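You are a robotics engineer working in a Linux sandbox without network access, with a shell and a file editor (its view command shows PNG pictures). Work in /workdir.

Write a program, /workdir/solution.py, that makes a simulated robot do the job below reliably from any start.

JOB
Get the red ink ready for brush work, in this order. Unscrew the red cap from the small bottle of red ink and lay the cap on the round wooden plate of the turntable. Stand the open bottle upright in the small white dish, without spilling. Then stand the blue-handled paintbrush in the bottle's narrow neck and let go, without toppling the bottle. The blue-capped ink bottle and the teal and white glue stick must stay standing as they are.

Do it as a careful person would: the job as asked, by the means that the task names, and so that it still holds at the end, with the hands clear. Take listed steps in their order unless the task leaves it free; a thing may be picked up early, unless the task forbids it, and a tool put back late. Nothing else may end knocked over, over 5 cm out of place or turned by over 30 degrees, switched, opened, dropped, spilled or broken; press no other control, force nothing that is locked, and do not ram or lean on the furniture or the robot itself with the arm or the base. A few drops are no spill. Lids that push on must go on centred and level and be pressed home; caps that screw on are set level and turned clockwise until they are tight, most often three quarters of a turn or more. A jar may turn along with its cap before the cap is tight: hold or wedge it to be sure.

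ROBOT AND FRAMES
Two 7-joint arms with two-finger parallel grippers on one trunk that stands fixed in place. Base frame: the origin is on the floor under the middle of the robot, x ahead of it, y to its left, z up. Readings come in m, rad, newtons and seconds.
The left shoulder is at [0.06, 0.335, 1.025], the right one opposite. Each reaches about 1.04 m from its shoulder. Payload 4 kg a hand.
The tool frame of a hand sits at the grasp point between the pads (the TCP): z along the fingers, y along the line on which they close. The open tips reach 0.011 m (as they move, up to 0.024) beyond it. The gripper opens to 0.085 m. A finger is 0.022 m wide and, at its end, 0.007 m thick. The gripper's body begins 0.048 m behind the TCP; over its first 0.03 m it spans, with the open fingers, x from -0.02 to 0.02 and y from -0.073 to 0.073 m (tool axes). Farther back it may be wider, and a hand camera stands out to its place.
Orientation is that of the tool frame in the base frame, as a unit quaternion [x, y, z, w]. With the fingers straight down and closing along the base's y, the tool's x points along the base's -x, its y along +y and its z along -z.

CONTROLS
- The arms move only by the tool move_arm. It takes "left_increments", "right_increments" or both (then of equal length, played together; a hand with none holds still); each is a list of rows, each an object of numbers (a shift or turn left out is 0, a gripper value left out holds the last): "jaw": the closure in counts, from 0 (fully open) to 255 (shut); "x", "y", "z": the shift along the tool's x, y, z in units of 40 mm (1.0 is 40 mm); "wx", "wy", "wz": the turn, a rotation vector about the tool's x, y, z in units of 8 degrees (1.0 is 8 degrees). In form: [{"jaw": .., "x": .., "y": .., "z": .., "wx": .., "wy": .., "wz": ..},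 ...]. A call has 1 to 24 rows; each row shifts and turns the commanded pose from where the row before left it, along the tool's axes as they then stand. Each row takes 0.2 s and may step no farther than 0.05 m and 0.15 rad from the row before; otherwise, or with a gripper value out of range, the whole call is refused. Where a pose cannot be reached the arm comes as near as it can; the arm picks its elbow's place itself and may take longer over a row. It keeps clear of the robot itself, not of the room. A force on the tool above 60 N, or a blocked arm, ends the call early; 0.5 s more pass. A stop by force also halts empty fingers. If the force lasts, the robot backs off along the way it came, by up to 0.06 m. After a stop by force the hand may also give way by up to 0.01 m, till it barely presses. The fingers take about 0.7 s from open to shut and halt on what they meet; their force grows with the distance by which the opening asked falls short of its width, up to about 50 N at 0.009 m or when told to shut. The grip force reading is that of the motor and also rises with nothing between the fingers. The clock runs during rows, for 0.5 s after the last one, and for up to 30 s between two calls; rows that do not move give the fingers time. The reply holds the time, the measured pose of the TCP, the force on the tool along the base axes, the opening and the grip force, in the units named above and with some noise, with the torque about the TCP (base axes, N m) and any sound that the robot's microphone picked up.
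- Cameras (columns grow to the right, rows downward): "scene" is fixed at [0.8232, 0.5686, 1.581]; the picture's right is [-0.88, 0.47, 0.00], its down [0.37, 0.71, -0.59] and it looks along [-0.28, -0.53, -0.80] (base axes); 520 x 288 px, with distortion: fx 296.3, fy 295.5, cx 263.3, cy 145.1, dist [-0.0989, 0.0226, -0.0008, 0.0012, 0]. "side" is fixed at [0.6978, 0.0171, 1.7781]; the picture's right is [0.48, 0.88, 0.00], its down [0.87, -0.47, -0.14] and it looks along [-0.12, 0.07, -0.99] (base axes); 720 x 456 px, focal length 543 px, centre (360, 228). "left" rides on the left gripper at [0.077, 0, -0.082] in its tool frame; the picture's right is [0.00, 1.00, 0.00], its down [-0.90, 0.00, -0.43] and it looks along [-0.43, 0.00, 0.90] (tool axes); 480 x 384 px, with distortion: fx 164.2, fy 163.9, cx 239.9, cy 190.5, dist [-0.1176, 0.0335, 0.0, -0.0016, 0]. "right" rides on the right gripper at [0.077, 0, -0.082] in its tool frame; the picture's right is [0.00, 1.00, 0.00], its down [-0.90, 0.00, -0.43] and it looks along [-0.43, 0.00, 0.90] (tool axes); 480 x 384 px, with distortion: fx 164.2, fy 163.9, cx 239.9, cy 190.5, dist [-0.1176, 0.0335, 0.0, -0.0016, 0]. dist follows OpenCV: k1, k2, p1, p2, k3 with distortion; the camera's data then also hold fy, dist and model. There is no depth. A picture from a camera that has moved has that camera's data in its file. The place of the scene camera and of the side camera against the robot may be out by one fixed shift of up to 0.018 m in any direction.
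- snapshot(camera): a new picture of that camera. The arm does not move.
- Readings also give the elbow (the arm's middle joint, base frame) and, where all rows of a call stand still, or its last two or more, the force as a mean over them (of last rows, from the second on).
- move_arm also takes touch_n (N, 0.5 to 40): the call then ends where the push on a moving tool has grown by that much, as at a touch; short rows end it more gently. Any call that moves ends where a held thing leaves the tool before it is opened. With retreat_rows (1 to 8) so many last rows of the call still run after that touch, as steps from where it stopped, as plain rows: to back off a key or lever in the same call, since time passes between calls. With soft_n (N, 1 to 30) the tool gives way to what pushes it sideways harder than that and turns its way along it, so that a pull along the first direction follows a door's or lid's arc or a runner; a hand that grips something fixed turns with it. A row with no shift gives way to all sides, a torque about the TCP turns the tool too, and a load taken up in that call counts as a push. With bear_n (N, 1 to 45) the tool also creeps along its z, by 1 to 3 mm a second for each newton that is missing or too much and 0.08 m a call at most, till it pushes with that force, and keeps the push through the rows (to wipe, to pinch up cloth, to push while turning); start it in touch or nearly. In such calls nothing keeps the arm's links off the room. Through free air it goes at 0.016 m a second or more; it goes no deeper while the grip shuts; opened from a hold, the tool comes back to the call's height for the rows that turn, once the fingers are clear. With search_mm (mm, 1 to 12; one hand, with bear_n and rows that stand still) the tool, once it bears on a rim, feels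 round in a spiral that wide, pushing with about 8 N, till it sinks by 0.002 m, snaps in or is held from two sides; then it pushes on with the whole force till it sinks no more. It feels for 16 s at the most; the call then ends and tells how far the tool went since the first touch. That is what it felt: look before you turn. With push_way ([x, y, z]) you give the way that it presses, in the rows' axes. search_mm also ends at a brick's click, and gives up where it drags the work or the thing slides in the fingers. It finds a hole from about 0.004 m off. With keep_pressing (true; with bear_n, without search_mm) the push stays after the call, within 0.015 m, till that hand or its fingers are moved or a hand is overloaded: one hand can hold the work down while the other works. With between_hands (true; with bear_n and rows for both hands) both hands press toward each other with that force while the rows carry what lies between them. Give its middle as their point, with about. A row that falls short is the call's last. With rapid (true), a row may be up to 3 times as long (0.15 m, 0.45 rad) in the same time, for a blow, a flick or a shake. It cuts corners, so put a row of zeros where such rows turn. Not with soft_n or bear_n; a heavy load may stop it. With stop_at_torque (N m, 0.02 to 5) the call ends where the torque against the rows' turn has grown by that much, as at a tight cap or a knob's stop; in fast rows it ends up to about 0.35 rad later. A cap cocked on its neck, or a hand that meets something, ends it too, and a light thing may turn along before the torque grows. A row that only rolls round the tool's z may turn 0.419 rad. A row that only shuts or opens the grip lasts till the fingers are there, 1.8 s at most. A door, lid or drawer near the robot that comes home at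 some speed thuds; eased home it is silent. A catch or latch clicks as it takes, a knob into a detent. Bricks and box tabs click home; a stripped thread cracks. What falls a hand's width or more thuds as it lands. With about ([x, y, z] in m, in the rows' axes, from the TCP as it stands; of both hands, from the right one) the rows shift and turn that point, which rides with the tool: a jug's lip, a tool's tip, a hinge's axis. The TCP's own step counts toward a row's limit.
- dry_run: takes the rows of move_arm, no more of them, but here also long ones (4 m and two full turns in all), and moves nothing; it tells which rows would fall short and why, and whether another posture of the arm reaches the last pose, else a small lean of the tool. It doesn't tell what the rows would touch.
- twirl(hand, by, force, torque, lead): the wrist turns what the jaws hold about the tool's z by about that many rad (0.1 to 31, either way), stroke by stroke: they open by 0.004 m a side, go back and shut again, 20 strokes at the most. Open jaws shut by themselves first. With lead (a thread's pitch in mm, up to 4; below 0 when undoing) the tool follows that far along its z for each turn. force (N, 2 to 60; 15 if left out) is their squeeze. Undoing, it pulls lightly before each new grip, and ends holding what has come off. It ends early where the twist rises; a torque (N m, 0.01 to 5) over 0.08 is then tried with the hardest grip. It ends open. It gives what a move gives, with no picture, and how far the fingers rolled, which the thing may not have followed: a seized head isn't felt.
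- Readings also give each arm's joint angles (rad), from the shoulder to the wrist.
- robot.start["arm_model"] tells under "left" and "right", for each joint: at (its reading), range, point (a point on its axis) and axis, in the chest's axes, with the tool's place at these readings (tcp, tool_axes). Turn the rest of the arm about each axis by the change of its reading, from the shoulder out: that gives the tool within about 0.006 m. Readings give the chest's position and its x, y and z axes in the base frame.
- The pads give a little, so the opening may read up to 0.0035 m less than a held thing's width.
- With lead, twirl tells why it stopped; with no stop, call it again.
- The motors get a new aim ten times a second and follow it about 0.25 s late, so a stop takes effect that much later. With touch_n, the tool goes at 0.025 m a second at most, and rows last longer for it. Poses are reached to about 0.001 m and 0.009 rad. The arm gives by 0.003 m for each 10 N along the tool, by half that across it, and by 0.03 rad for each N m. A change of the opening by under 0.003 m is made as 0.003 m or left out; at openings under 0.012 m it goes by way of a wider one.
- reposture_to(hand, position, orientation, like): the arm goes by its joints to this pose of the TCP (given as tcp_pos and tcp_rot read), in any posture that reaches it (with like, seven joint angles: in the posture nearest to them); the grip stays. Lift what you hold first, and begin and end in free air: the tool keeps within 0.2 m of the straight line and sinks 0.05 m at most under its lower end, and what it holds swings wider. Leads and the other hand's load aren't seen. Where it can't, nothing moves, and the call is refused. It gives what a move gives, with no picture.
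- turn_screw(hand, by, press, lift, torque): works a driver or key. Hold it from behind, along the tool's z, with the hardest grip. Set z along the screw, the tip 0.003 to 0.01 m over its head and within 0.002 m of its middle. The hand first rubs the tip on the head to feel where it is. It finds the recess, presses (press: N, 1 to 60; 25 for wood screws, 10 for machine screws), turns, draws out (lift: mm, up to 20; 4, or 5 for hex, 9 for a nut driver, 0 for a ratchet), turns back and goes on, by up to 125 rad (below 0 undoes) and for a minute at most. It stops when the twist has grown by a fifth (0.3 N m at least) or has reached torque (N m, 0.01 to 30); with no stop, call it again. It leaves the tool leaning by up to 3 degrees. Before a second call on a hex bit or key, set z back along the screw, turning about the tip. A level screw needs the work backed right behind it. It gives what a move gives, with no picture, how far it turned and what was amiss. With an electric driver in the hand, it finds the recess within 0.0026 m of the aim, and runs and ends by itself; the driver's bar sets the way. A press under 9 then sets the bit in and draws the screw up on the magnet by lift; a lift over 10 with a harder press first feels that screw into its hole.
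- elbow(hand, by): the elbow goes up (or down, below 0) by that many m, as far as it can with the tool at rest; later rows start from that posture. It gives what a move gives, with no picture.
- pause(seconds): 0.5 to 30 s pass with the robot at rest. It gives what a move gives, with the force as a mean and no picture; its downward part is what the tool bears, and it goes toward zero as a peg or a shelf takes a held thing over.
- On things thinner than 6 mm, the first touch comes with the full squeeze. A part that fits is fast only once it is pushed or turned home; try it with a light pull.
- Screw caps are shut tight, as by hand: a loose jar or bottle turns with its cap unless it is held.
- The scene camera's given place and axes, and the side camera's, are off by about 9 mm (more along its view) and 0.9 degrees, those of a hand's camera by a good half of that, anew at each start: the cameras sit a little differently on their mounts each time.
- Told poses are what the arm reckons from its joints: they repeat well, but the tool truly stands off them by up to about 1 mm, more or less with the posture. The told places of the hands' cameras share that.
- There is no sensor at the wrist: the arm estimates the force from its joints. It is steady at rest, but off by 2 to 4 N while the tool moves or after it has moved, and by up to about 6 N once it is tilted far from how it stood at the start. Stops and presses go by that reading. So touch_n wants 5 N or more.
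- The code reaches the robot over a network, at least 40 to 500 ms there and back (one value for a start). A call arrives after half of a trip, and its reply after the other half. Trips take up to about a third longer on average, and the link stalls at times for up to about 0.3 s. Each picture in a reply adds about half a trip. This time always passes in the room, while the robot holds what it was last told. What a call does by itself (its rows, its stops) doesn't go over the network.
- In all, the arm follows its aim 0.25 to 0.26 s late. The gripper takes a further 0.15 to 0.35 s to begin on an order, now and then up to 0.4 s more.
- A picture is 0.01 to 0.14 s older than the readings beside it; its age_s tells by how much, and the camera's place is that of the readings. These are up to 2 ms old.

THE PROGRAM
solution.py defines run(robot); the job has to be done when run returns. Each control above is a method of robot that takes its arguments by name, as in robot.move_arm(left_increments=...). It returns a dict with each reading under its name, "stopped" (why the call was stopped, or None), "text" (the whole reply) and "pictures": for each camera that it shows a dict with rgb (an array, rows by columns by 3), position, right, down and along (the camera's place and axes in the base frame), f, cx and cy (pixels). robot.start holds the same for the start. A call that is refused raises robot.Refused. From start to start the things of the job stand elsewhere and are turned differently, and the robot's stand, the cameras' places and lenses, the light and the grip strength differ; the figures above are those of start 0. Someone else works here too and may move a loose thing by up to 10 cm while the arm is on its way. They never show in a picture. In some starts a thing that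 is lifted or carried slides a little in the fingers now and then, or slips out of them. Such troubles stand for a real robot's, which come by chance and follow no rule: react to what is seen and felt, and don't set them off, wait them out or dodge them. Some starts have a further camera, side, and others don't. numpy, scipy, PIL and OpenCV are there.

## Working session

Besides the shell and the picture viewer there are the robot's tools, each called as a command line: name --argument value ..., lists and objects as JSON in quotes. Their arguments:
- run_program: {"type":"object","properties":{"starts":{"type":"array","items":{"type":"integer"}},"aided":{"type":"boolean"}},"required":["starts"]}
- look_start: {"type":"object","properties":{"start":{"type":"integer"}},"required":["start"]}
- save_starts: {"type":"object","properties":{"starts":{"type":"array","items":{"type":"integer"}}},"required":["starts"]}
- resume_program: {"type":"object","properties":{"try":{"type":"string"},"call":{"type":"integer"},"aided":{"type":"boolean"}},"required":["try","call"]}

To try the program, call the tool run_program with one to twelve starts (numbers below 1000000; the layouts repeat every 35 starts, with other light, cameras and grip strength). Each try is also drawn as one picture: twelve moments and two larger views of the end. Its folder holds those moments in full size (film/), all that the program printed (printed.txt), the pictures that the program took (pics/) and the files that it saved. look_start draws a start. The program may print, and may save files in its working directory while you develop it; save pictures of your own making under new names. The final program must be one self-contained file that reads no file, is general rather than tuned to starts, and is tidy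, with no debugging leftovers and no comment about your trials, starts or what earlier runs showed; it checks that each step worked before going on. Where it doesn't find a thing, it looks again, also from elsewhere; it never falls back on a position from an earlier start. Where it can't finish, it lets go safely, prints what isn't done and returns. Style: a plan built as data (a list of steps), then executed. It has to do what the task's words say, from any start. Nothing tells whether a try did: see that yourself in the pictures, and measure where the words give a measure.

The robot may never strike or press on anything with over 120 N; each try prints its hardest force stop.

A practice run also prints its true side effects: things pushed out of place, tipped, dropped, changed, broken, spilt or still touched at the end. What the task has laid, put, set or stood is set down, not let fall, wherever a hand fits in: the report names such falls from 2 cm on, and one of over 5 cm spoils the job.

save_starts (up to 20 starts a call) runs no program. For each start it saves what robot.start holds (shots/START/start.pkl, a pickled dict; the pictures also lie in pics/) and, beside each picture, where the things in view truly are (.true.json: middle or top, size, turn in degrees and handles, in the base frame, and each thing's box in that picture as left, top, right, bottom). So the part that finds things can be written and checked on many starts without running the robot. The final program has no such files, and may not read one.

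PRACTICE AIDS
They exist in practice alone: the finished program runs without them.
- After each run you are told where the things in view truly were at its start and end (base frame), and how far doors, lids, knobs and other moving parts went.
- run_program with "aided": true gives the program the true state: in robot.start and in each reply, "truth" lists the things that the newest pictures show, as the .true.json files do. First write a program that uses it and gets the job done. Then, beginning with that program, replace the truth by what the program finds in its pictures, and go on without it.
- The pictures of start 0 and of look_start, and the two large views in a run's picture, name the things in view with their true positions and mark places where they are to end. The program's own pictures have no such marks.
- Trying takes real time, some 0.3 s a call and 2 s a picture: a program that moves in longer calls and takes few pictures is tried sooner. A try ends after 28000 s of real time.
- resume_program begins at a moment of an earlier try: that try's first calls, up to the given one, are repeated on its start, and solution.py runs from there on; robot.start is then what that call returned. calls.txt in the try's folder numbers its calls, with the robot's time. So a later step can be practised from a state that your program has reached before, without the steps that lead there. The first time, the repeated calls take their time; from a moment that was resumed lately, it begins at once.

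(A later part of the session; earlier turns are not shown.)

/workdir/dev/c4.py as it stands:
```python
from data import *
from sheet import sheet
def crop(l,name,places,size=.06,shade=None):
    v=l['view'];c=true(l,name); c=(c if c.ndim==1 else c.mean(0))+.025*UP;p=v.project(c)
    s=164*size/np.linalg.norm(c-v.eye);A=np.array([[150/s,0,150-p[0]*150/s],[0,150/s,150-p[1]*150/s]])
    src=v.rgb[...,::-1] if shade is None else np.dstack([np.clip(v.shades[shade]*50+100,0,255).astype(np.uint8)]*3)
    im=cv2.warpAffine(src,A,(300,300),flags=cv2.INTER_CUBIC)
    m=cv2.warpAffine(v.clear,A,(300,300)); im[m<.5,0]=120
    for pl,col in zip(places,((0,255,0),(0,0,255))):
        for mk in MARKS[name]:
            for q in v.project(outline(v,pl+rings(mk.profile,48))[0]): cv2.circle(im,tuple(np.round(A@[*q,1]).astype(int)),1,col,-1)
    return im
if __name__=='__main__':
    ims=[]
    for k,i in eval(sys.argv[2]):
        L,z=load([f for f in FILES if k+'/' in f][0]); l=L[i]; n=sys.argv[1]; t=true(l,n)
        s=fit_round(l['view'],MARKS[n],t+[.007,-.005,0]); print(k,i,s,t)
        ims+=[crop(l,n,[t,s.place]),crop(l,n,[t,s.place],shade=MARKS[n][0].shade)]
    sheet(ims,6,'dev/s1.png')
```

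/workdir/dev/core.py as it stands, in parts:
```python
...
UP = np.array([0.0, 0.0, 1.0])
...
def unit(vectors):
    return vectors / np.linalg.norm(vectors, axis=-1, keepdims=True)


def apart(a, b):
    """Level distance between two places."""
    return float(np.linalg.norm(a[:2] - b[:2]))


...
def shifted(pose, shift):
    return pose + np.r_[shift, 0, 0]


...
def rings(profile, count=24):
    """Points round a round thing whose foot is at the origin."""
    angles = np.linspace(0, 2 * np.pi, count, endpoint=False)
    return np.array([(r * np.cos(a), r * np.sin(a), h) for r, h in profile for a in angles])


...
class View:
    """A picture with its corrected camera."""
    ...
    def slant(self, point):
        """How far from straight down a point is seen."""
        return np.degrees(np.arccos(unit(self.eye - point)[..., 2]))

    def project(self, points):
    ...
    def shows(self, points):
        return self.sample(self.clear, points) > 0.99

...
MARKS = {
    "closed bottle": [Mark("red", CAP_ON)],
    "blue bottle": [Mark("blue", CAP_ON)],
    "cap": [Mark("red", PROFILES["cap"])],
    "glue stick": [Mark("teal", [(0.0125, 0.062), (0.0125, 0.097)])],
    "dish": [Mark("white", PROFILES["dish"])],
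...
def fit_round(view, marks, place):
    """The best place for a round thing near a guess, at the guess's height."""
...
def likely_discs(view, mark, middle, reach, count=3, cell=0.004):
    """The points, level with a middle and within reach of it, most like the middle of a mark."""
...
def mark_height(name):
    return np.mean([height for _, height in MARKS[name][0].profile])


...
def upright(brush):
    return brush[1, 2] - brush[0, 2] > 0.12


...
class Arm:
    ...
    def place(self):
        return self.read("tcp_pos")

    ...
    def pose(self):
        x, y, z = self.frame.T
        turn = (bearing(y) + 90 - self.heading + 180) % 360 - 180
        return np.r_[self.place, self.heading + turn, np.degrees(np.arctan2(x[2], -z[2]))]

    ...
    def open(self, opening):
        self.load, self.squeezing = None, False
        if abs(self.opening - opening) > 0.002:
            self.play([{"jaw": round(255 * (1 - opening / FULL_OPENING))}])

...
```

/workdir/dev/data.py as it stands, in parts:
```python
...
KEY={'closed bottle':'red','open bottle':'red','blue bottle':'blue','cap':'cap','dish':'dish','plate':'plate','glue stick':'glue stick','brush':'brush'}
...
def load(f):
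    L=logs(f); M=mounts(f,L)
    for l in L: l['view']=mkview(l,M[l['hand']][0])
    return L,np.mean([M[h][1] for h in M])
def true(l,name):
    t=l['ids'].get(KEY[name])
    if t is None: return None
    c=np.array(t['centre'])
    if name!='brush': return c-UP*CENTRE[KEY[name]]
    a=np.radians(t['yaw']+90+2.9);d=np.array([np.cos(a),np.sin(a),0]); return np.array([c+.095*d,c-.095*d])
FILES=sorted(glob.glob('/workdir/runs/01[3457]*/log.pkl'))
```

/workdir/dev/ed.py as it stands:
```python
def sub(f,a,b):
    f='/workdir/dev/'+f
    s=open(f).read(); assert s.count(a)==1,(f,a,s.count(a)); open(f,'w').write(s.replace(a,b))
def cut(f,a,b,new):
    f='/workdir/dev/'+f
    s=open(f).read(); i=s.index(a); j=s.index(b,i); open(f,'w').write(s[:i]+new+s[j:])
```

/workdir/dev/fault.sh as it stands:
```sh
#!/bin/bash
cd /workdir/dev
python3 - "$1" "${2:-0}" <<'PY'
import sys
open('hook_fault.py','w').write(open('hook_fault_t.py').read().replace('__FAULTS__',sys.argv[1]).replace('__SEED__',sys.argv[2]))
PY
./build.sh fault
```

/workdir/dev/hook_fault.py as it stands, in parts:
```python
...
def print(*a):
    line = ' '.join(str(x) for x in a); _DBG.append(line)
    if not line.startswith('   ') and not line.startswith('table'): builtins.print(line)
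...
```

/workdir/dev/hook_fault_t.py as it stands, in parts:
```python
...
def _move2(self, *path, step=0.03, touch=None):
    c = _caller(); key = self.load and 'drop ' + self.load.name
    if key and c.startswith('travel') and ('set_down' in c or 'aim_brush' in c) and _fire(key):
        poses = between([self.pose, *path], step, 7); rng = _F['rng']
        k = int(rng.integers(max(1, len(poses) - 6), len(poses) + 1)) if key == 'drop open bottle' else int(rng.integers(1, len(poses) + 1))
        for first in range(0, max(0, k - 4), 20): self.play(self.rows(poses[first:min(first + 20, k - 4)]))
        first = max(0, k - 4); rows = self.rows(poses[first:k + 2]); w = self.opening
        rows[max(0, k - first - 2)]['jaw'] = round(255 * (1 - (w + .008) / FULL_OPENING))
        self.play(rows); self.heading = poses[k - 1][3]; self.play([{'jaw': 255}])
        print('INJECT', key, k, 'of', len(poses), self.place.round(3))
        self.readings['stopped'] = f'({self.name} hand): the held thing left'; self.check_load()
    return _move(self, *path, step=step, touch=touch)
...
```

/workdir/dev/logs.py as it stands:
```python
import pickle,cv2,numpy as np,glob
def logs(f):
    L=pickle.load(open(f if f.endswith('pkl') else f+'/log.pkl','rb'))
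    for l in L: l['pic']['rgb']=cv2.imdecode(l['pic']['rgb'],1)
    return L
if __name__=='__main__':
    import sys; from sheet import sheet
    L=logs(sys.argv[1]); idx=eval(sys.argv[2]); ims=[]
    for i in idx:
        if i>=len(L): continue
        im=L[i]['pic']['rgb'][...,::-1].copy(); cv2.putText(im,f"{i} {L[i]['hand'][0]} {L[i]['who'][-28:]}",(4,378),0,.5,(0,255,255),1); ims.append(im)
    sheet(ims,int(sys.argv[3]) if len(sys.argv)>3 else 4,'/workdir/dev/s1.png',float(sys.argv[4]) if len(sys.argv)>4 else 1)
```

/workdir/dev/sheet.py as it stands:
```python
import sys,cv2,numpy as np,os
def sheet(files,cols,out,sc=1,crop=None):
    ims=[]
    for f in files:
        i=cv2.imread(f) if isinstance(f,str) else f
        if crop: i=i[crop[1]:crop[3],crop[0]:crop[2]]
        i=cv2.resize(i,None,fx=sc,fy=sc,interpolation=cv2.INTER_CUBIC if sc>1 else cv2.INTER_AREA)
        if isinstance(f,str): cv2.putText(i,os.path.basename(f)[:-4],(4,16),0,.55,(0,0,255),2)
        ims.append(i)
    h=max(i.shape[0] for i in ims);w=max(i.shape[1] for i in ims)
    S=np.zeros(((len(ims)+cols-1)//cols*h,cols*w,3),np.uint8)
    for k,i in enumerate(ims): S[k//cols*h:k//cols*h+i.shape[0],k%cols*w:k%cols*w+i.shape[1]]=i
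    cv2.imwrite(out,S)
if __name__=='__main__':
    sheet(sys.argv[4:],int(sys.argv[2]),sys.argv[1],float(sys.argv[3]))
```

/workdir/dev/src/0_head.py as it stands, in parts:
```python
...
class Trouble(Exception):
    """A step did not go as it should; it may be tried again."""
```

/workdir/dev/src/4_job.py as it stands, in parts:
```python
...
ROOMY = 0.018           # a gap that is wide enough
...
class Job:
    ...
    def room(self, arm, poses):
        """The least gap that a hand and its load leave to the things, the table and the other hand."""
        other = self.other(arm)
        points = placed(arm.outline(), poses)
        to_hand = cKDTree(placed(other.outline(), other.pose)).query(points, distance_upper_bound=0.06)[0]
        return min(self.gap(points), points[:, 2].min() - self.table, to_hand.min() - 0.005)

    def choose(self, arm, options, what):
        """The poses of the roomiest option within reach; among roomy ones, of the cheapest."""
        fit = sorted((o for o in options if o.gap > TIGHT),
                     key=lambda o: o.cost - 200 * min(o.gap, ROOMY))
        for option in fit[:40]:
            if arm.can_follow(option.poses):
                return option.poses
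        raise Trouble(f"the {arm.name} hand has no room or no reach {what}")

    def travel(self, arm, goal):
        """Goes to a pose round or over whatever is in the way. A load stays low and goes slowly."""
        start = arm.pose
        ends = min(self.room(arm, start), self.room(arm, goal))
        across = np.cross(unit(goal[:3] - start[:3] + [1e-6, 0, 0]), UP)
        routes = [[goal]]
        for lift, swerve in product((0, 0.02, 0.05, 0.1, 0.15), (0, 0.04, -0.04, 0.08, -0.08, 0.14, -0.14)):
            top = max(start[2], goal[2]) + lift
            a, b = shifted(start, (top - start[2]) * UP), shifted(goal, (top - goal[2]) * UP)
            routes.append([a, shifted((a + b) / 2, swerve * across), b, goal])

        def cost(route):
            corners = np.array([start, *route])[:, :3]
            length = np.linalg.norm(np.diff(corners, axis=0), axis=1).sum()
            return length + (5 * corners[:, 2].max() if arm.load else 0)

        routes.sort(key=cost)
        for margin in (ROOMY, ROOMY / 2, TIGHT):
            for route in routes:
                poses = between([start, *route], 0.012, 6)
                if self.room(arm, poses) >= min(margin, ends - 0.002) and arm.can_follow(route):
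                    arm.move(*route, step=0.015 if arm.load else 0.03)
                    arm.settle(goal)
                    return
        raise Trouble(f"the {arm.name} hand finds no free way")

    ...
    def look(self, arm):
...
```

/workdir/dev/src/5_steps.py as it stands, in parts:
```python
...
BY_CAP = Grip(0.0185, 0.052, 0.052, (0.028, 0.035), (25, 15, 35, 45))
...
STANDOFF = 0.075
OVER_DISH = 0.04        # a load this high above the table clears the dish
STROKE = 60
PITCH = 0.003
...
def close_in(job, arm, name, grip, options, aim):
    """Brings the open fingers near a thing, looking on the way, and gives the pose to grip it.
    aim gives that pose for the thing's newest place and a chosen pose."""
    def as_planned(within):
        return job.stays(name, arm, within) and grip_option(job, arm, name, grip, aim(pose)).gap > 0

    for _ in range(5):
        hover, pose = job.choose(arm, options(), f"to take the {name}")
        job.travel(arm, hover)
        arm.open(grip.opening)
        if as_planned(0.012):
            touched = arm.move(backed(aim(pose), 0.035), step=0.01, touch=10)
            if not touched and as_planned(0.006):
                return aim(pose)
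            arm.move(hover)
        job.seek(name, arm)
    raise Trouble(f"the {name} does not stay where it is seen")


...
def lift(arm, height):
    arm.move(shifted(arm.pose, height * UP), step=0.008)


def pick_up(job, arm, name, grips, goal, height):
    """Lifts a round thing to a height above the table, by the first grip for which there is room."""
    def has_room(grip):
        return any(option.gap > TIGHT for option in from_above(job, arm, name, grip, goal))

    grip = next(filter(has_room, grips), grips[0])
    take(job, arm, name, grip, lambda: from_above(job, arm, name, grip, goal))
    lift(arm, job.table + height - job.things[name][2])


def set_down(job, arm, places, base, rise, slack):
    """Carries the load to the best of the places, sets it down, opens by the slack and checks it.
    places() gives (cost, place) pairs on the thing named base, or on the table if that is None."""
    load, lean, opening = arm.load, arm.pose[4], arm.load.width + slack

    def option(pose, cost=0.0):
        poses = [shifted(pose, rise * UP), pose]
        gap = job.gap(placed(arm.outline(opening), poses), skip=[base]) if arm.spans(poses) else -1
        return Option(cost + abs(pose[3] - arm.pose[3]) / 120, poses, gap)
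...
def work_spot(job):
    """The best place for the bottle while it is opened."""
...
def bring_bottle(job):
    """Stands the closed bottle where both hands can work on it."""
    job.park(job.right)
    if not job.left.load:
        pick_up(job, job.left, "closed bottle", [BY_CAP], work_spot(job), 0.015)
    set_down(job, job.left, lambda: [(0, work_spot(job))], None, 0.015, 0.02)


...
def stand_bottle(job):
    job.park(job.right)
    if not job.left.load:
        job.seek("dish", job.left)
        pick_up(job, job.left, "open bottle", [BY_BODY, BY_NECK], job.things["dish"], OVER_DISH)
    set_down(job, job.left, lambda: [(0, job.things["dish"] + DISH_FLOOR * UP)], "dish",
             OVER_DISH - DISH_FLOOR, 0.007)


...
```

run_program --starts '[37,38,39,40,41,42,43,44]' --aided true

```text
start 37: the program ran to its end; ended at 310 s after 215 calls; force stops 0; side effects: none; picture: runs/020_start37/film.png
truly, at the start (base frame, m): ink bottle middle [0.72, -0.05, 0.778], turned -90.0 degrees; turntable top [0.65, 0.33, 0.795], turned -90.0 degrees; mixing dish middle [0.609, 0.096, 0.765], turned -23.0 degrees; ink brush middle [0.67, -0.26, 0.755], turned -90.0 degrees; ink bottle middle [0.76, -0.16, 0.778], turned -90.0 degrees; glue stick middle [0.741, 0.182, 0.798], turned -121.0 degrees; turntable plate middle [0.65, 0.33, 0.788], turned to -0.0 degrees (shut 0.0, open 360.0); ink bottle cap middle [0.72, -0.05, 0.803], turned -90.0 degrees
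truly, at the end (base frame, m): ink bottle middle [0.613, 0.093, 0.785], turned -80.0 degrees; turntable top [0.65, 0.33, 0.795], turned -90.0 degrees; mixing dish middle [0.609, 0.096, 0.765], turned -23.0 degrees; ink brush middle [0.63, 0.102, 0.849], turned -170.0 degrees; ink bottle middle [0.76, -0.16, 0.778], turned -90.0 degrees; glue stick middle [0.741, 0.182, 0.798], turned -121.0 degrees; ink bottle cap middle [0.651, 0.332, 0.801], turned -32.0 degrees; turntable plate middle [0.65, 0.33, 0.788], turned to 0.2 degrees (shut 0.0, open 360.0)
truly, parts that move: turntable plate turns from 0 (shut) to 360 (open) degrees: -0 at the start, -0 to 0.3 on the way, 0.2 at the end
INJECT drop open bottle 9 of 9 [0.604 0.1   0.826]
While trying to stand the open bottle in the dish: the open bottle slipped out of the left hand.
The job is done.

start 38: the program ran to its end; ended at 337 s after 236 calls; force stops 0; side effects: none; picture: runs/020_start38/film.png
truly, at the start (base frame, m): ink bottle middle [0.72, -0.05, 0.778], turned -90.0 degrees; turntable top [0.65, 0.33, 0.795], turned -90.0 degrees; mixing dish middle [0.708, 0.051, 0.765], turned -104.0 degrees; ink brush middle [0.67, -0.26, 0.755], turned -90.0 degrees; ink bottle middle [0.76, -0.16, 0.778], turned -90.0 degrees; glue stick middle [0.637, 0.158, 0.798], turned 125.0 degrees; ink bottle cap middle [0.76, -0.16, 0.803], turned -90.0 degrees; turntable plate middle [0.65, 0.33, 0.788], turned to -0.0 degrees (shut 0.0, open 360.0); ink bottle cap middle [0.72, -0.05, 0.803], turned -90.0 degrees; model turntable middle [0.65, 0.33, 0.765], turned -90.0 degrees
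truly, at the end (base frame, m): ink bottle middle [0.706, 0.045, 0.785], turned -85.0 degrees; turntable top [0.65, 0.33, 0.795], turned -90.0 degrees; mixing dish middle [0.711, 0.053, 0.765], turned -106.0 degrees; ink brush middle [0.722, 0.055, 0.849], turned -172.0 degrees; ink bottle middle [0.76, -0.16, 0.778], turned -90.0 degrees; glue stick middle [0.637, 0.158, 0.798], turned 125.0 degrees; ink bottle cap middle [0.652, 0.334, 0.801], turned -42.0 degrees; turntable plate middle [0.65, 0.33, 0.788], turned to 0.0 degrees (shut 0.0, open 360.0)
truly, parts that move: turntable plate turns from 0 (shut) to 360 (open) degrees: -0 at the start, -0 to -0 on the way, 0 at the end
While trying to stand the red ink where both hands reach it: the closed bottle slipped out of the left hand.
INJECT drop open bottle 4 of 7 [0.695 0.043 0.828]
While trying to stand the open bottle in the dish: the open bottle slipped out of the left hand.
The job is done.

start 39: the program ran to its end; ended at 313 s after 237 calls; force stops 0; side effects: none; picture: runs/020_start39/film.png
truly, at the start (base frame, m): ink bottle middle [0.77, -0.05, 0.778], turned -90.0 degrees; turntable top [0.7, 0.33, 0.795], turned -90.0 degrees; mixing dish middle [0.822, 0.066, 0.765], turned -8.0 degrees; ink brush middle [0.72, -0.26, 0.755], turned -90.0 degrees; ink bottle middle [0.81, -0.16, 0.778], turned -90.0 degrees; glue stick middle [0.759, 0.159, 0.798], turned -8.0 degrees; ink bottle cap middle [0.77, -0.05, 0.803], turned -90.0 degrees; ink bottle cap middle [0.81, -0.16, 0.803], turned -90.0 degrees; turntable plate middle [0.7, 0.33, 0.788], turned to -0.0 degrees (shut 0.0, open 360.0); model turntable middle [0.7, 0.33, 0.765], turned -90.0 degrees
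truly, at the end (base frame, m): ink bottle middle [0.824, 0.066, 0.785], turned -56.0 degrees; turntable top [0.7, 0.33, 0.795], turned -90.0 degrees; mixing dish middle [0.822, 0.066, 0.765], turned -8.0 degrees; ink brush middle [0.842, 0.069, 0.849], turned 165.0 degrees; ink bottle middle [0.81, -0.16, 0.778], turned -90.0 degrees; glue stick middle [0.759, 0.159, 0.798], turned -8.0 degrees; ink bottle cap middle [0.7, 0.325, 0.801], turned -88.0 degrees; turntable plate middle [0.7, 0.33, 0.788], turned to 0.0 degrees (shut 0.0, open 360.0)
truly, parts that move: turntable plate turns from 0 (shut) to 360 (open) degrees: -0 at the start, -0 to -0 on the way, 0 at the end
INJECT drop open bottle 7 of 11 [0.784 0.057 0.826]
While trying to stand the open bottle in the dish: the open bottle slipped out of the left hand.
The job is done.

start 40: the program ran to its end; ended at 310 s after 235 calls; force stops 0; side effects: none; picture: runs/020_start40/film.png
truly, at the start (base frame, m): ink bottle middle [0.77, -0.05, 0.778], turned -90.0 degrees; turntable top [0.7, 0.33, 0.795], turned -90.0 degrees; mixing dish middle [0.784, 0.047, 0.765], turned 98.0 degrees; ink brush middle [0.72, -0.26, 0.755], turned -90.0 degrees; ink bottle middle [0.81, -0.16, 0.778], turned -90.0 degrees; glue stick middle [0.67, 0.059, 0.798], turned 176.0 degrees; turntable plate middle [0.7, 0.33, 0.788], turned to -0.0 degrees (shut 0.0, open 360.0)
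truly, at the end (base frame, m): ink bottle middle [0.786, 0.049, 0.785], turned -60.0 degrees; turntable top [0.7, 0.33, 0.795], turned -90.0 degrees; mixing dish middle [0.785, 0.049, 0.765], turned 97.0 degrees; ink brush middle [0.802, 0.059, 0.849], turned -171.0 degrees; ink bottle middle [0.81, -0.16, 0.778], turned -90.0 degrees; glue stick middle [0.67, 0.059, 0.798], turned 176.0 degrees; ink bottle cap middle [0.702, 0.333, 0.801], turned -14.0 degrees; turntable plate middle [0.7, 0.33, 0.788], turned to -0.3 degrees (shut 0.0, open 360.0)
truly, parts that move: turntable plate turns from 0 (shut) to 360 (open) degrees: -0 at the start, -0.3 to -0 on the way, -0.3 at the end
INJECT drop open bottle 9 of 14 [0.761 0.022 0.826]
While trying to stand the open bottle in the dish: the open bottle slipped out of the left hand.
The job is done.

start 41: the program ran to its end; ended at 393 s after 247 calls; force stops 0; side effects: none; picture: runs/020_start41/film.png
truly, at the start (base frame, m): ink bottle middle [0.72, -0.05, 0.778], turned -90.0 degrees; turntable top [0.65, 0.33, 0.795], turned -90.0 degrees; mixing dish middle [0.707, 0.051, 0.765], turned -109.0 degrees; ink brush middle [0.67, -0.26, 0.755], turned -90.0 degrees; ink bottle middle [0.76, -0.16, 0.778], turned -90.0 degrees; glue stick middle [0.587, 0.193, 0.798], turned 127.0 degrees; ink bottle cap middle [0.76, -0.16, 0.803], turned -90.0 degrees; ink bottle cap middle [0.72, -0.05, 0.803], turned -90.0 degrees; turntable plate middle [0.65, 0.33, 0.788], turned to -0.0 degrees (shut 0.0, open 360.0); model turntable middle [0.65, 0.33, 0.765], turned -90.0 degrees
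truly, at the end (base frame, m): ink bottle middle [0.709, 0.055, 0.785], turned -76.0 degrees; turntable top [0.65, 0.33, 0.795], turned -91.0 degrees; mixing dish middle [0.71, 0.056, 0.765], turned -111.0 degrees; ink brush middle [0.726, 0.064, 0.849], turned -179.0 degrees; ink bottle middle [0.76, -0.16, 0.778], turned -90.0 degrees; glue stick middle [0.587, 0.193, 0.798], turned 127.0 degrees; ink bottle cap middle [0.651, 0.331, 0.801], turned -102.0 degrees; turntable plate middle [0.65, 0.33, 0.788], turned to -0.8 degrees (shut 0.0, open 360.0)
truly, parts that move: turntable plate turns from 0 (shut) to 360 (open) degrees: -0 at the start, -0.8 to -0 on the way, -0.8 at the end
INJECT drop open bottle 3 of 7 [0.683 0.028 0.826]
While trying to stand the open bottle in the dish: the open bottle slipped out of the left hand.
While trying to stand the open bottle in the dish: the open bottle slipped out of the left hand.
The job is done.

start 42: the program ran to its end; ended at 376 s after 230 calls; force stops 0; side effects: none; picture: runs/020_start42/film.png
truly, at the start (base frame, m): ink bottle middle [0.72, 0.0, 0.778], turned -90.0 degrees; turntable top [0.65, 0.38, 0.795], turned -90.0 degrees; mixing dish middle [0.768, 0.209, 0.765], turned 161.0 degrees; ink brush middle [0.67, -0.21, 0.755], turned -90.0 degrees; ink bottle middle [0.76, -0.11, 0.778], turned -90.0 degrees; glue stick middle [0.65, 0.1, 0.798], turned -107.0 degrees; turntable plate middle [0.65, 0.38, 0.788], turned to -0.0 degrees (shut 0.0, open 360.0); ink bottle cap middle [0.76, -0.11, 0.803], turned -90.0 degrees; model turntable middle [0.65, 0.38, 0.765], turned -90.0 degrees; ink bottle cap middle [0.72, 0.0, 0.803], turned -90.0 degrees
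truly, at the end (base frame, m): ink bottle middle [0.769, 0.209, 0.785], turned -109.0 degrees; turntable top [0.65, 0.38, 0.795], turned -90.0 degrees; mixing dish middle [0.768, 0.208, 0.765], turned 161.0 degrees; ink brush middle [0.785, 0.219, 0.849], turned -172.0 degrees; ink bottle middle [0.76, -0.11, 0.778], turned -90.0 degrees; glue stick middle [0.65, 0.1, 0.798], turned -107.0 degrees; ink bottle cap middle [0.651, 0.383, 0.801], turned -41.0 degrees; turntable plate middle [0.65, 0.38, 0.788], turned to -0.3 degrees (shut 0.0, open 360.0)
truly, parts that move: turntable plate turns from 0 (shut) to 360 (open) degrees: -0 at the start, -0.3 to -0 on the way, -0.3 at the end
INJECT belief ['dish'] [-0.064  0.02   0.   ]
INJECT drop open bottle 19 of 22 [0.76  0.21  0.828]
While trying to stand the open bottle in the dish: the open bottle slipped out of the left hand.
The job is done.

start 43: the program ran to its end; ended at 415 s after 235 calls; force stops 0; side effects: none; picture: runs/020_start43/film.png
truly, at the start (base frame, m): ink bottle middle [0.72, -0.1, 0.778], turned -90.0 degrees; turntable top [0.65, 0.28, 0.795], turned -90.0 degrees; mixing dish middle [0.656, 0.061, 0.765], turned -58.0 degrees; ink brush middle [0.67, -0.31, 0.755], turned -90.0 degrees; ink bottle middle [0.76, -0.21, 0.778], turned -90.0 degrees; glue stick middle [0.758, 0.078, 0.798], turned -97.0 degrees; turntable plate middle [0.65, 0.28, 0.788], turned to -0.0 degrees (shut 0.0, open 360.0); ink bottle cap middle [0.72, -0.1, 0.803], turned -90.0 degrees
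truly, at the end (base frame, m): ink bottle middle [0.657, 0.059, 0.785], turned -93.0 degrees; turntable top [0.65, 0.28, 0.795], turned -90.0 degrees; mixing dish middle [0.656, 0.061, 0.765], turned -58.0 degrees; ink brush middle [0.672, 0.069, 0.849], turned -174.0 degrees; ink bottle middle [0.76, -0.21, 0.778], turned -90.0 degrees; glue stick middle [0.758, 0.078, 0.798], turned -97.0 degrees; ink bottle cap middle [0.652, 0.282, 0.801], turned -48.0 degrees; turntable plate middle [0.65, 0.28, 0.788], turned to -0.0 degrees (shut 0.0, open 360.0); ink bottle cap middle [0.76, -0.21, 0.803], turned -90.0 degrees
truly, parts that move: turntable plate turns from 0 (shut) to 360 (open) degrees: -0 at the start, -0 to -0 on the way, -0 at the end
INJECT drop open bottle 2 of 8 [0.639 0.007 0.826]
While trying to stand the open bottle in the dish: the open bottle slipped out of the left hand.
The job is done.

start 44: the program ran to its end; ended at 368 s after 236 calls; force stops 0; side effects: none; picture: runs/020_start44/film.png
truly, at the start (base frame, m): ink bottle middle [0.72, -0.05, 0.778], turned -90.0 degrees; turntable top [0.65, 0.33, 0.795], turned -90.0 degrees; mixing dish middle [0.754, 0.132, 0.765], turned -138.0 degrees; ink brush middle [0.67, -0.26, 0.755], turned -90.0 degrees; ink bottle middle [0.76, -0.16, 0.778], turned -90.0 degrees; glue stick middle [0.772, 0.259, 0.798], turned 137.0 degrees; ink bottle cap middle [0.72, -0.05, 0.803], turned -90.0 degrees; turntable plate middle [0.65, 0.33, 0.788], turned to -0.0 degrees (shut 0.0, open 360.0); ink bottle cap middle [0.76, -0.16, 0.803], turned -90.0 degrees; model turntable middle [0.65, 0.33, 0.765], turned -90.0 degrees
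truly, at the end (base frame, m): ink bottle middle [0.766, 0.15, 0.785], turned -113.0 degrees; turntable top [0.65, 0.33, 0.795], turned -90.0 degrees; mixing dish middle [0.766, 0.148, 0.765], turned -133.0 degrees; ink brush middle [0.783, 0.158, 0.849], turned -176.0 degrees; ink bottle middle [0.76, -0.16, 0.778], turned -90.0 degrees; glue stick middle [0.772, 0.259, 0.798], turned 137.0 degrees; ink bottle cap middle [0.652, 0.331, 0.801], turned -32.0 degrees; turntable plate middle [0.65, 0.33, 0.788], turned to -0.1 degrees (shut 0.0, open 360.0)
truly, parts that move: turntable plate turns from 0 (shut) to 360 (open) degrees: -0 at the start, -0.1 to -0 on the way, -0.1 at the end
INJECT drop open bottle 7 of 12 [0.725 0.097 0.831]
While trying to stand the open bottle in the dish: the open bottle slipped out of the left hand.
The job is done.
```

```bash
cd /workdir; for s in 37 38 39 40 41 42 43 44; do echo "-- $s"; grep -A7 "INJECT drop" runs/020_start$s/debug.txt | grep -E " T |note" | cut -c1-130 | head -5; done; grep -E "BAD|UNSEEN" runs/020_start*/debug.txt | grep -v "brush seen" | cut -c10-170
```

```text
-- 37
   T 21 watch<search_views<seek<regroup<attempt< red [0.613, 0.093, 0.785] -80.0 0
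   note 21 seek<regroup<attempt<attempt open bottle seen upd err [ 0.3  0.7 -0.2] 
   note 22 stays<as_planned<close_in<take_brush<stand_brush<a brush seen upd err [ 0.9 -0.4  0.3] 
   note 23 stays<as_planned<close_in<take_brush<stand_brush<a brush seen upd err [ 0.4 -0.4  0.3] 
-- 38
   T 24 watch<search_views<seek<regroup<attempt< red [0.706, 0.045, 0.785] -85.0 0
   T 24 watch<search_views<seek<regroup<attempt< dish [0.711, 0.053, 0.765] -106.0 0
   note 24 seek<regroup<attempt<attempt open bottle seen upd err [ 0.9 -0.2 -0.4] 
   note 25 stays<as_planned<close_in<take_brush<stand_brush<a brush seen upd err [ 0.9 -0.5  0.1] 
   note 26 stays<as_planned<close_in<take_brush<stand_brush<a brush seen upd err [ 0.6 -0.5  0.1] 
-- 39
   T 21 watch<search_views<seek<regroup<attempt< red [0.751, 0.044, 0.778] -59.0 0
   note 21 refresh<seek<regroup<attempt<attempt open bottle seen upd err [-0.8  0.1 -0.7] 
   note 21 seek<regroup<attempt<attempt open bottle seen upd err [-1.2  0.1 -0.7] 
   note 22 seek<stand_bottle<attempt<attempt dish seen upd err [-1.1  0.4 -0.7] 
   note 23 stays<as_planned<close_in<take<pick_up<stand_bottl open bottle seen upd err [-1.2 -1.1 -0.7] 
-- 40
   T 21 watch<search_views<seek<regroup<attempt< red [0.748, -0.006, 0.778] -56.0 0
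   T 21 watch<search_views<seek<regroup<attempt< dish [0.785, 0.05, 0.765] 97.0 0
   note 21 refresh<seek<regroup<attempt<attempt open bottle seen upd err [-2.5  9.  -0.5] 
   note 21 seek<regroup<attempt<attempt open bottle seen upd err [-0.9 -2.6 -0.5] 
   note 22 seek<stand_bottle<attempt<attempt dish seen upd err [ 0.6  0.6 -0.5] 
-- 41
   T 21 watch<search_views<seek<regroup<attempt< red [0.665, 0.006, 0.778] -74.0 0
   T 21 watch<search_views<seek<regroup<attempt< dish [0.71, 0.056, 0.765] -111.0 0
   note 21 refresh<seek<regroup<attempt<attempt open bottle seen upd err [ 2.5  0.1 -1.1] 
   note 21 seek<regroup<attempt<attempt open bottle seen upd err [-0.7 -0.7 -1.1] 
   note 22 seek<stand_bottle<attempt<attempt dish seen upd err [-1.4 -1.1 -1.1] 
-- 42
   T 23 watch<search_views<seek<regroup<attempt< red [0.769, 0.209, 0.785] -109.0 0
   note 23 seek<regroup<attempt<attempt open bottle seen upd err [-1.7  0.   0.8] 
   note 24 stays<as_planned<close_in<take_brush<stand_brush<a brush seen upd err [ 0.2 -0.5  1.3] 
   note 25 stays<as_planned<close_in<take_brush<stand_brush<a brush seen upd err [ 0.5 -0.6  1.3] 
-- 43
   T 21 watch<search_views<seek<regroup<attempt< red [0.641, -0.035, 0.778] -92.0 0
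   note 21 seek<regroup<attempt<attempt open bottle UNSEEN  err [ 3.7 39.  -0.4] 
   note 22 refresh<seek<regroup<attempt<attempt open bottle seen upd err [-0.5 -3.6 -0.4] 
   note 22 seek<regroup<attempt<attempt open bottle seen upd err [-0.5 -3.6 -0.4] 
   note 23 seek<stand_bottle<attempt<attempt dish seen upd err [-0.4 -0.6 -0.4] 
-- 44
   T 21 watch<search_views<seek<regroup<attempt< red [0.735, 0.09, 0.778] -108.0 0
   T 21 watch<search_views<seek<regroup<attempt< dish [0.766, 0.148, 0.765] -133.0 0
   note 21 seek<regroup<attempt<attempt open bottle seen upd err [-0.7 -1.7 -1.3] 
   note 22 seek<stand_bottle<attempt<attempt dish seen upd err [-1.4  0.6 -1.3] 
   note 23 stays<as_planned<close_in<take<pick_up<stand_bottl open bottle seen upd err [-0.3 -0.1 -1.3] 
start42/debug.txt:   note 10 seek<survey<attempt<attempt plate UNSEEN  err None 
start43/debug.txt:   note 21 seek<regroup<attempt<attempt open bottle UNSEEN  err [ 3.7 39.  -0.4] 
```

```bash
cd /workdir && sed -i 's#runs/01\[3457\]\*/log.pkl#runs/0[12][0-9]*/log.pkl#' dev/data.py && sed -i "s#^FILES=.*#FILES=[f for f in sorted(glob.glob('/workdir/runs/0*/log.pkl')) if int(f[14:17])>=17]#" dev/data.py && cat > dev/e13.py <<'EOF'
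from replay import *
from c4 import crop
from sheet import sheet
from multiprocessing import Pool
def one(f):
    R=[]; L,z=load(f)
    for i,l in enumerate(L):
        if 'open bottle' not in l['things'] or upright(l['things']['brush']): continue
        if (l['load'] and l['load'][0]=='open bottle') or (l['other'][2] and l['other'][2][0]=='open bottle'): continue
        T=true(l,'open bottle'); v=l['view']
        if T is None: continue
        T=T+(l['table']-.75)*UP; mk=MARKS['open bottle']
        vis=v.shows((T+rings(mk[0].profile))[None]).mean(); sl=v.slant(T+.033*UP)
        if vis<.7 or sl>41: continue
        s=fit_round(v,mk,T+[.003,-.002,0])
        pts=likely_discs(v,mk[0],T+[.03,-.02,0]+mark_height('open bottle')*UP,.16,count=8)
        rank=next((k for k,p in enumerate(pts) if apart(p,T)<.015),-1)
        R.append((s.score,apart(s.place,T)*1000,sl,vis,rank,f[14:25],i,l['who'][:26],crop(l,'open bottle',[T,s.place]),crop(l,'open bottle',[T,s.place],shade='ink')))
    return R
R=sum(Pool(4).map(one,FILES),[])
print(len(R),np.percentile([r[0] for r in R],[0,2,10,50]).round(2),np.percentile([r[1] for r in R],[50,90,98,100]).round(1),np.bincount([r[4]+1 for r in R]))
W=sorted(R,key=lambda r:r[0])[:6]+sorted(R,key=lambda r:-r[1])[:3]
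for r in W: print(np.round(r[:5],2),r[5:8])
print([ (r[4],*r[5:7],round(r[2])) for r in R if r[4] not in (0,1,2)])
sheet([im for r in W for im in r[8:]],6,'dev/s1.png',.8)
EOF
nproc; time python3 dev/e13.py
```

```text
2
213 [0.51 0.62 0.7  0.81] [1.1 2.7 4.4 8. ] [  7 173  27   4   0   2]
[ 0.51  1.71 32.43  1.    0.  ] ('019_start35', 27, 'see_held_brush<aim_brush<s')
[ 0.58  7.15 17.66  1.    0.  ] ('020_start43', 21, 'watch<search_views<seek<re')
[ 0.59  0.82 32.86  1.    0.  ] ('020_start39', 30, 'see_held_brush<aim_brush<s')
[ 0.61  2.81 30.66  1.    0.  ] ('020_start43', 18, 'watch<search_views<seek<st')
[ 0.62  0.2  32.89  1.    0.  ] ('020_start39', 29, 'see_held_brush<aim_brush<s')
[ 0.62  5.69 16.69  1.    0.  ] ('020_start40', 22, 'watch<search_views<seek<st')
[ 0.89  8.03 17.82  1.    0.  ] ('019_start34', 29, 'see_held_brush<aim_brush<s')
[ 0.58  7.15 17.66  1.    0.  ] ('020_start43', 21, 'watch<search_views<seek<re')
[ 0.62  5.69 16.69  1.    0.  ] ('020_start40', 22, 'watch<search_views<seek<st')
[(-1, '018_start18', 21, 12), (-1, '018_start27', 28, 32), (-1, '019_start31', 27, 37), (4, '019_start32', 18, 31), (4, '019_start32', 19, 39), (-1, '019_start36', 12, 38), (-1, '020_start39', 31, 33), (-1, '020_start42', 27, 32), (-1, '020_start43', 23, 28)]
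real	4m11.374s
user	8m7.477s
sys	0m3.681s
```

View /workdir/dev/s1.png

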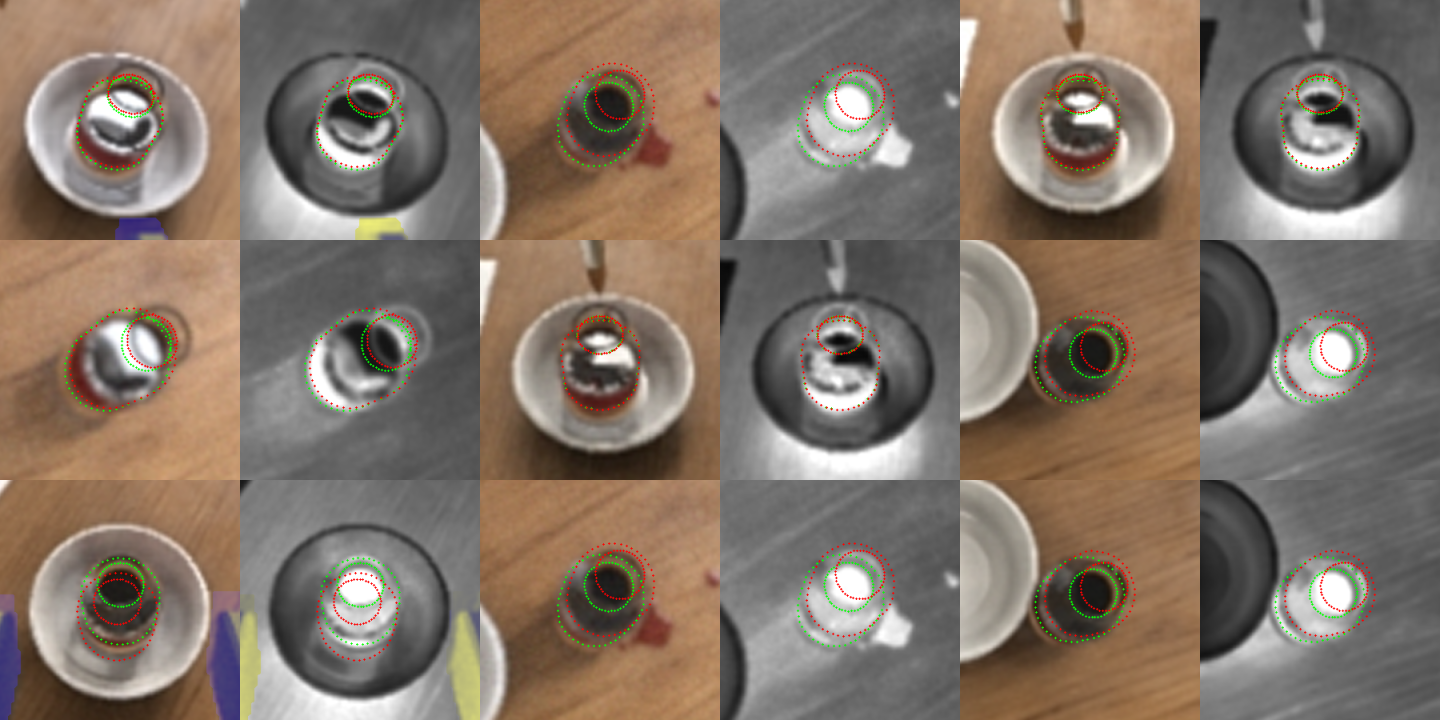

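```bash
cd /workdir && python3 - <<'EOF'
import sys; sys.path.insert(0,'dev')
from data import *
from sheet import sheet
ims=[]
for r in ['018_start25','018_start27']+[f'020_start{s}' for s in range(37,45)]:
    L=logs('runs/'+r)
    c=[i for i,l in enumerate(L) if 'regroup' in l['who'] and 'open bottle' in l['things']]
    for i in [c[0]]+([c[-1]] if r.endswith('41') else []):
        l=L[i]; v=View(l['pic']); p=v.project(true(l,'open bottle')).astype(int)
        im=cv2.warpAffine(l['pic']['rgb'][...,::-1],np.array([[2,0,150-2*p[0]],[0,2,150-2*p[1]]],float),(300,300),flags=cv2.INTER_CUBIC)
        cv2.putText(im,r,(4,294),0,.5,(0,255,255),1); ims.append(im)
sheet(ims,6,'dev/s1.png',.8)
EOF
```

```text
(no output)
```

View /workdir/dev/s1.png

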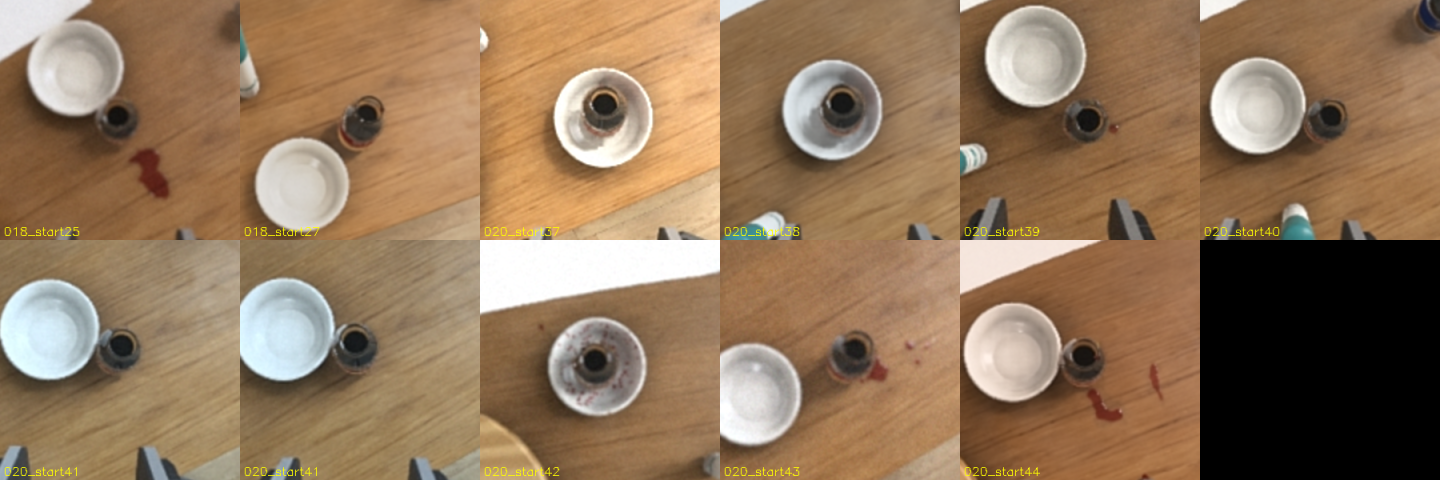

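```bash
cd /workdir && cat > dev/e14.py <<'EOF'
import sys; sys.path.insert(0,'dev')
from data import *
out={}
for f in sorted(glob.glob('/workdir/runs/0*/log.pkl')):
    if int(f[14:17])<13: continue
    L=pickle.load(open(f,'rb'))
    for i,l in enumerate(L):
        ld=l['load']
        if ld and ld[0]!='brush' and l['who'].startswith('set_down') and 'ids' in l:
            T=true(l,ld[0])
            if T is None: continue
            d=(T-(l['place']+l['frame']@ld[2]))*1000
            out.setdefault(ld[0],[]).append((d.round(1).tolist(),l['ids'][KEY[ld[0]]].get('tilt'),f[14:25]))
for k,v in out.items():
    print(k,len(v),np.percentile([x[0][2] for x in v],[10,50,90]).round(1),[x for x in v if np.abs(x[0]).max()>3.5 or x[1]>2])
EOF
python3 dev/e14.py
```

```text
closed bottle 26 [-1.1  0.3  1.2] []
cap 26 [-1.1  1.   2.1] [([1.3, 3.9, -4.1], 5, '018_start27'), ([0.3, -0.1, 4.4], 0, '018_start28'), ([0.9, 0.6, -1.1], 180, '019_start33'), ([-2.3, -5.3, 11.9], 1, '020_start39')]
open bottle 36 [-0.8  0.6  1.3] [([-2.9, 2.7, -3.7], 2, '019_start36')]
```

```bash
cd /workdir && cut -c1-160 runs/020_start39/debug.txt | sed -n '10,32p'; python3 dev/logs.py runs/020_start39 "[15,16,17]" 3 1
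```

```text
   note 13 stays<set_down<bring_bottle<attempt<attempt closed bottle seen upd err [-0.3  0.  -0.7] 
   note 14 stays<as_planned<close_in<take<unscrew_cap<attempt closed bottle seen upd err [-0.7 -0.4 -0.7] 
   note 15 stays<as_planned<close_in<take<unscrew_cap<attempt closed bottle seen upd err [-0.7 -0.4 -0.7] 
   shut right 0.04 [ 0.6648  0.0039  0.7752 39.8262 66.0905] [ 1.  -2.9  3.5] 102.3
   shut left 0.0312 [0.6726 0.0096 0.8194 9.7558 0.0195] [-0.2  2.2 -0.8] 113.1
   shut left 0.0316 [0.6726 0.009  0.8207 9.984  0.0942] [ 0.8 -2.  -0.6] 123.2
   shut left 0.0312 [0.6722 0.0086 0.8211 9.7556 0.0947] [ 1.3 -1.6 -1.2] 132.6
   shut left 0.0312 [0.6723 0.009  0.8217 9.7556 0.0947] [ 0.2 -1.3  0. ] 141.8
   shut left 0.0316 [0.673  0.0093 0.8215 9.7551 0.1992] [ 0.7 -3.4  1.3] 151.6
   shut left 0.0312 [ 0.6733  0.0094  0.8217 10.0981  0.2182] [ 2.6 -2.4 -0.6] 162.1
   T 16 set_down<lay_cap<attempt<attempt red [0.668, 0.007, 0.778] -89.0 0
   T 16 set_down<lay_cap<attempt<attempt cap [0.697, 0.322, 0.833] -85.0 1
   note 16 set_down<lay_cap<attempt<attempt plate seen upd err [ 1.5  0.3 -0.7] 
   stop left move<_move2<feel_toward<set_down<lay_cap<attempt<attempt [0.7011 0.331  0.8186] [-0.5 -0.4  0.5] stopped in row 10 (left hand): TOUCH
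   T 17 stays<set_down<lay_cap<attempt<attempt cap [0.7, 0.325, 0.801] -88.0 0
   note 17 stays<set_down<lay_cap<attempt<attempt cap seen upd err [-0.5 -1.1 -0.2] 
   note 18 seek<stand_bottle<attempt<attempt dish seen upd err [-1.1  0.4 -0.7] 
   note 19 stays<as_planned<close_in<take<pick_up<stand_bottl open bottle seen upd err [-1.1  0.5 -0.7] 
   note 20 stays<as_planned<close_in<take<pick_up<stand_bottl open bottle seen upd err [-0.7  0.1 -0.7] 
   shut left 0.0408 [  0.6594   0.011    0.7857 -28.0654  28.1803] [-1.2  1.5 -1.1] 208.4
INJECT drop open bottle 7 of 11 [0.784 0.057 0.826]
While trying to stand the open bottle in the dish: the open bottle slipped out of the left hand.
   T 21 watch<search_views<seek<regroup<attempt< red [0.751, 0.044, 0.778] -59.0 0
```

View /workdir/dev/s1.png

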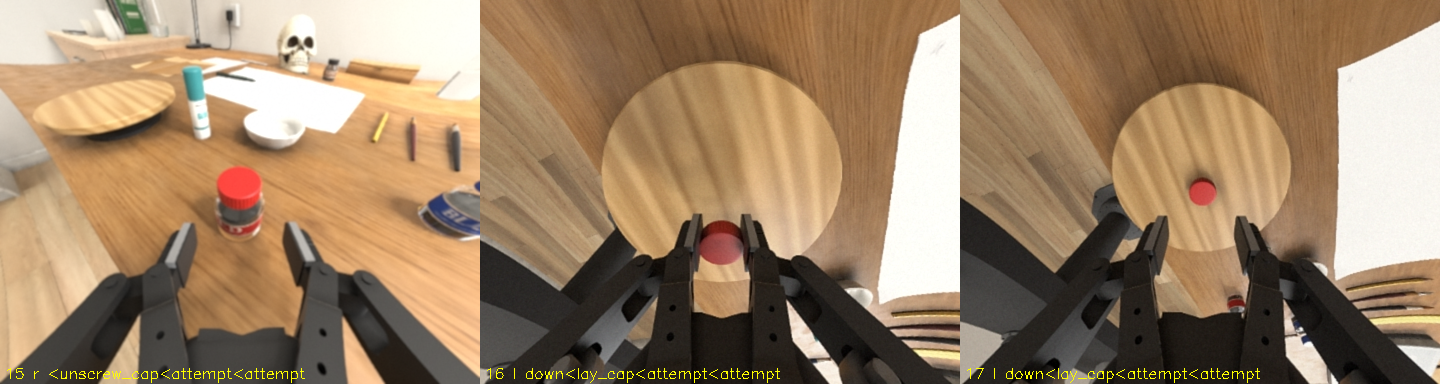

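```bash
cd /workdir/dev && python3 - <<'EOF'
from ed import *
sub('src/4_job.py','''        """The least gap that a hand and its load leave to the things, the table and the other hand."""
''','''        """The least gap that a hand and its load leave to the things, the other hand and the table.
        The table's height is well known, so half as much will do there."""
''')
sub('src/4_job.py','points[:, 2].min() - self.table, to_hand.min() - 0.005)','to_hand.min() - 0.005, 2 * (points[:, 2].min() - self.table))')
sub('src/5_steps.py','''def set_down(''','''def carry(job, arm, goal):
    """Takes a load to a pose. Where it has to go higher, it stays low till it is nearly there."""
    low = np.r_[goal[:2], arm.place[2], goal[3:]]
    if apart(low, arm.place) > 0.1 and goal[2] - low[2] > 0.015:
        near = shifted(low, 0.09 * unit(arm.place - low[:3]))
        if job.room(arm, near) > ROOMY / 2:
            with suppress(NoWay):
                job.travel(arm, near)
    job.travel(arm, goal)


def set_down(''')
sub('src/5_steps.py','''        job.travel(arm, hover)
        view = job.look(arm)
''','''        carry(job, arm, hover)
        view = job.look(arm)
''')
sub('src/5_steps.py','job.things["dish"], OVER_DISH)','job.things["dish"], LOW)')
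sub('src/5_steps.py','[BY_CAP], work_spot(job), 0.015)','[BY_CAP], work_spot(job), LOW)')
sub('src/5_steps.py','None, 0.015, 0.02)','None, LOW, 0.02)')
sub('src/5_steps.py','OVER_DISH = 0.04        # a load this high above the table clears the dish\n','LOW = 0.012             # how high above the table a bottle is carried\nOVER_DISH = 0.04        # and how high over the dish\'s rim\n')
sub('src/5_steps.py','''    lift(arm, job.table + height - job.things[name][2])
''','''    lift(arm, max(job.table + height - job.things[name][2], LOW))
''')
sub('src/0_head.py','''it may be tried again."""
''','''it may be tried again."""


class NoWay(Trouble):
    """A move could not be planned, and nothing has moved."""
''')
sub('src/4_job.py','raise Trouble(f"the {arm.name} hand has no room or no reach','raise NoWay(f"the {arm.name} hand has no room or no reach')
sub('src/4_job.py','raise Trouble(f"the {arm.name} hand finds no free way','raise NoWay(f"the {arm.name} hand finds no free way')
sub('hook_fault_t.py',"('set_down' in c or 'aim_brush' in c)","('set_down' in c or 'aim_brush' in c) and 'face' not in c")
EOF
grep -n "suppress" src/*; ./fault.sh "{'drop brush':1}"
```

```text
src/0_head.py:13:from contextlib import nullcontext, suppress
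src/4_job.py:269:            with suppress(Trouble):
src/4_job.py:275:                with suppress(Trouble):
src/5_steps.py:109:            with suppress(NoWay):
src/5_steps.py:210:            with suppress(Trouble) if name in ("blue bottle", "glue stick") else nullcontext():
```

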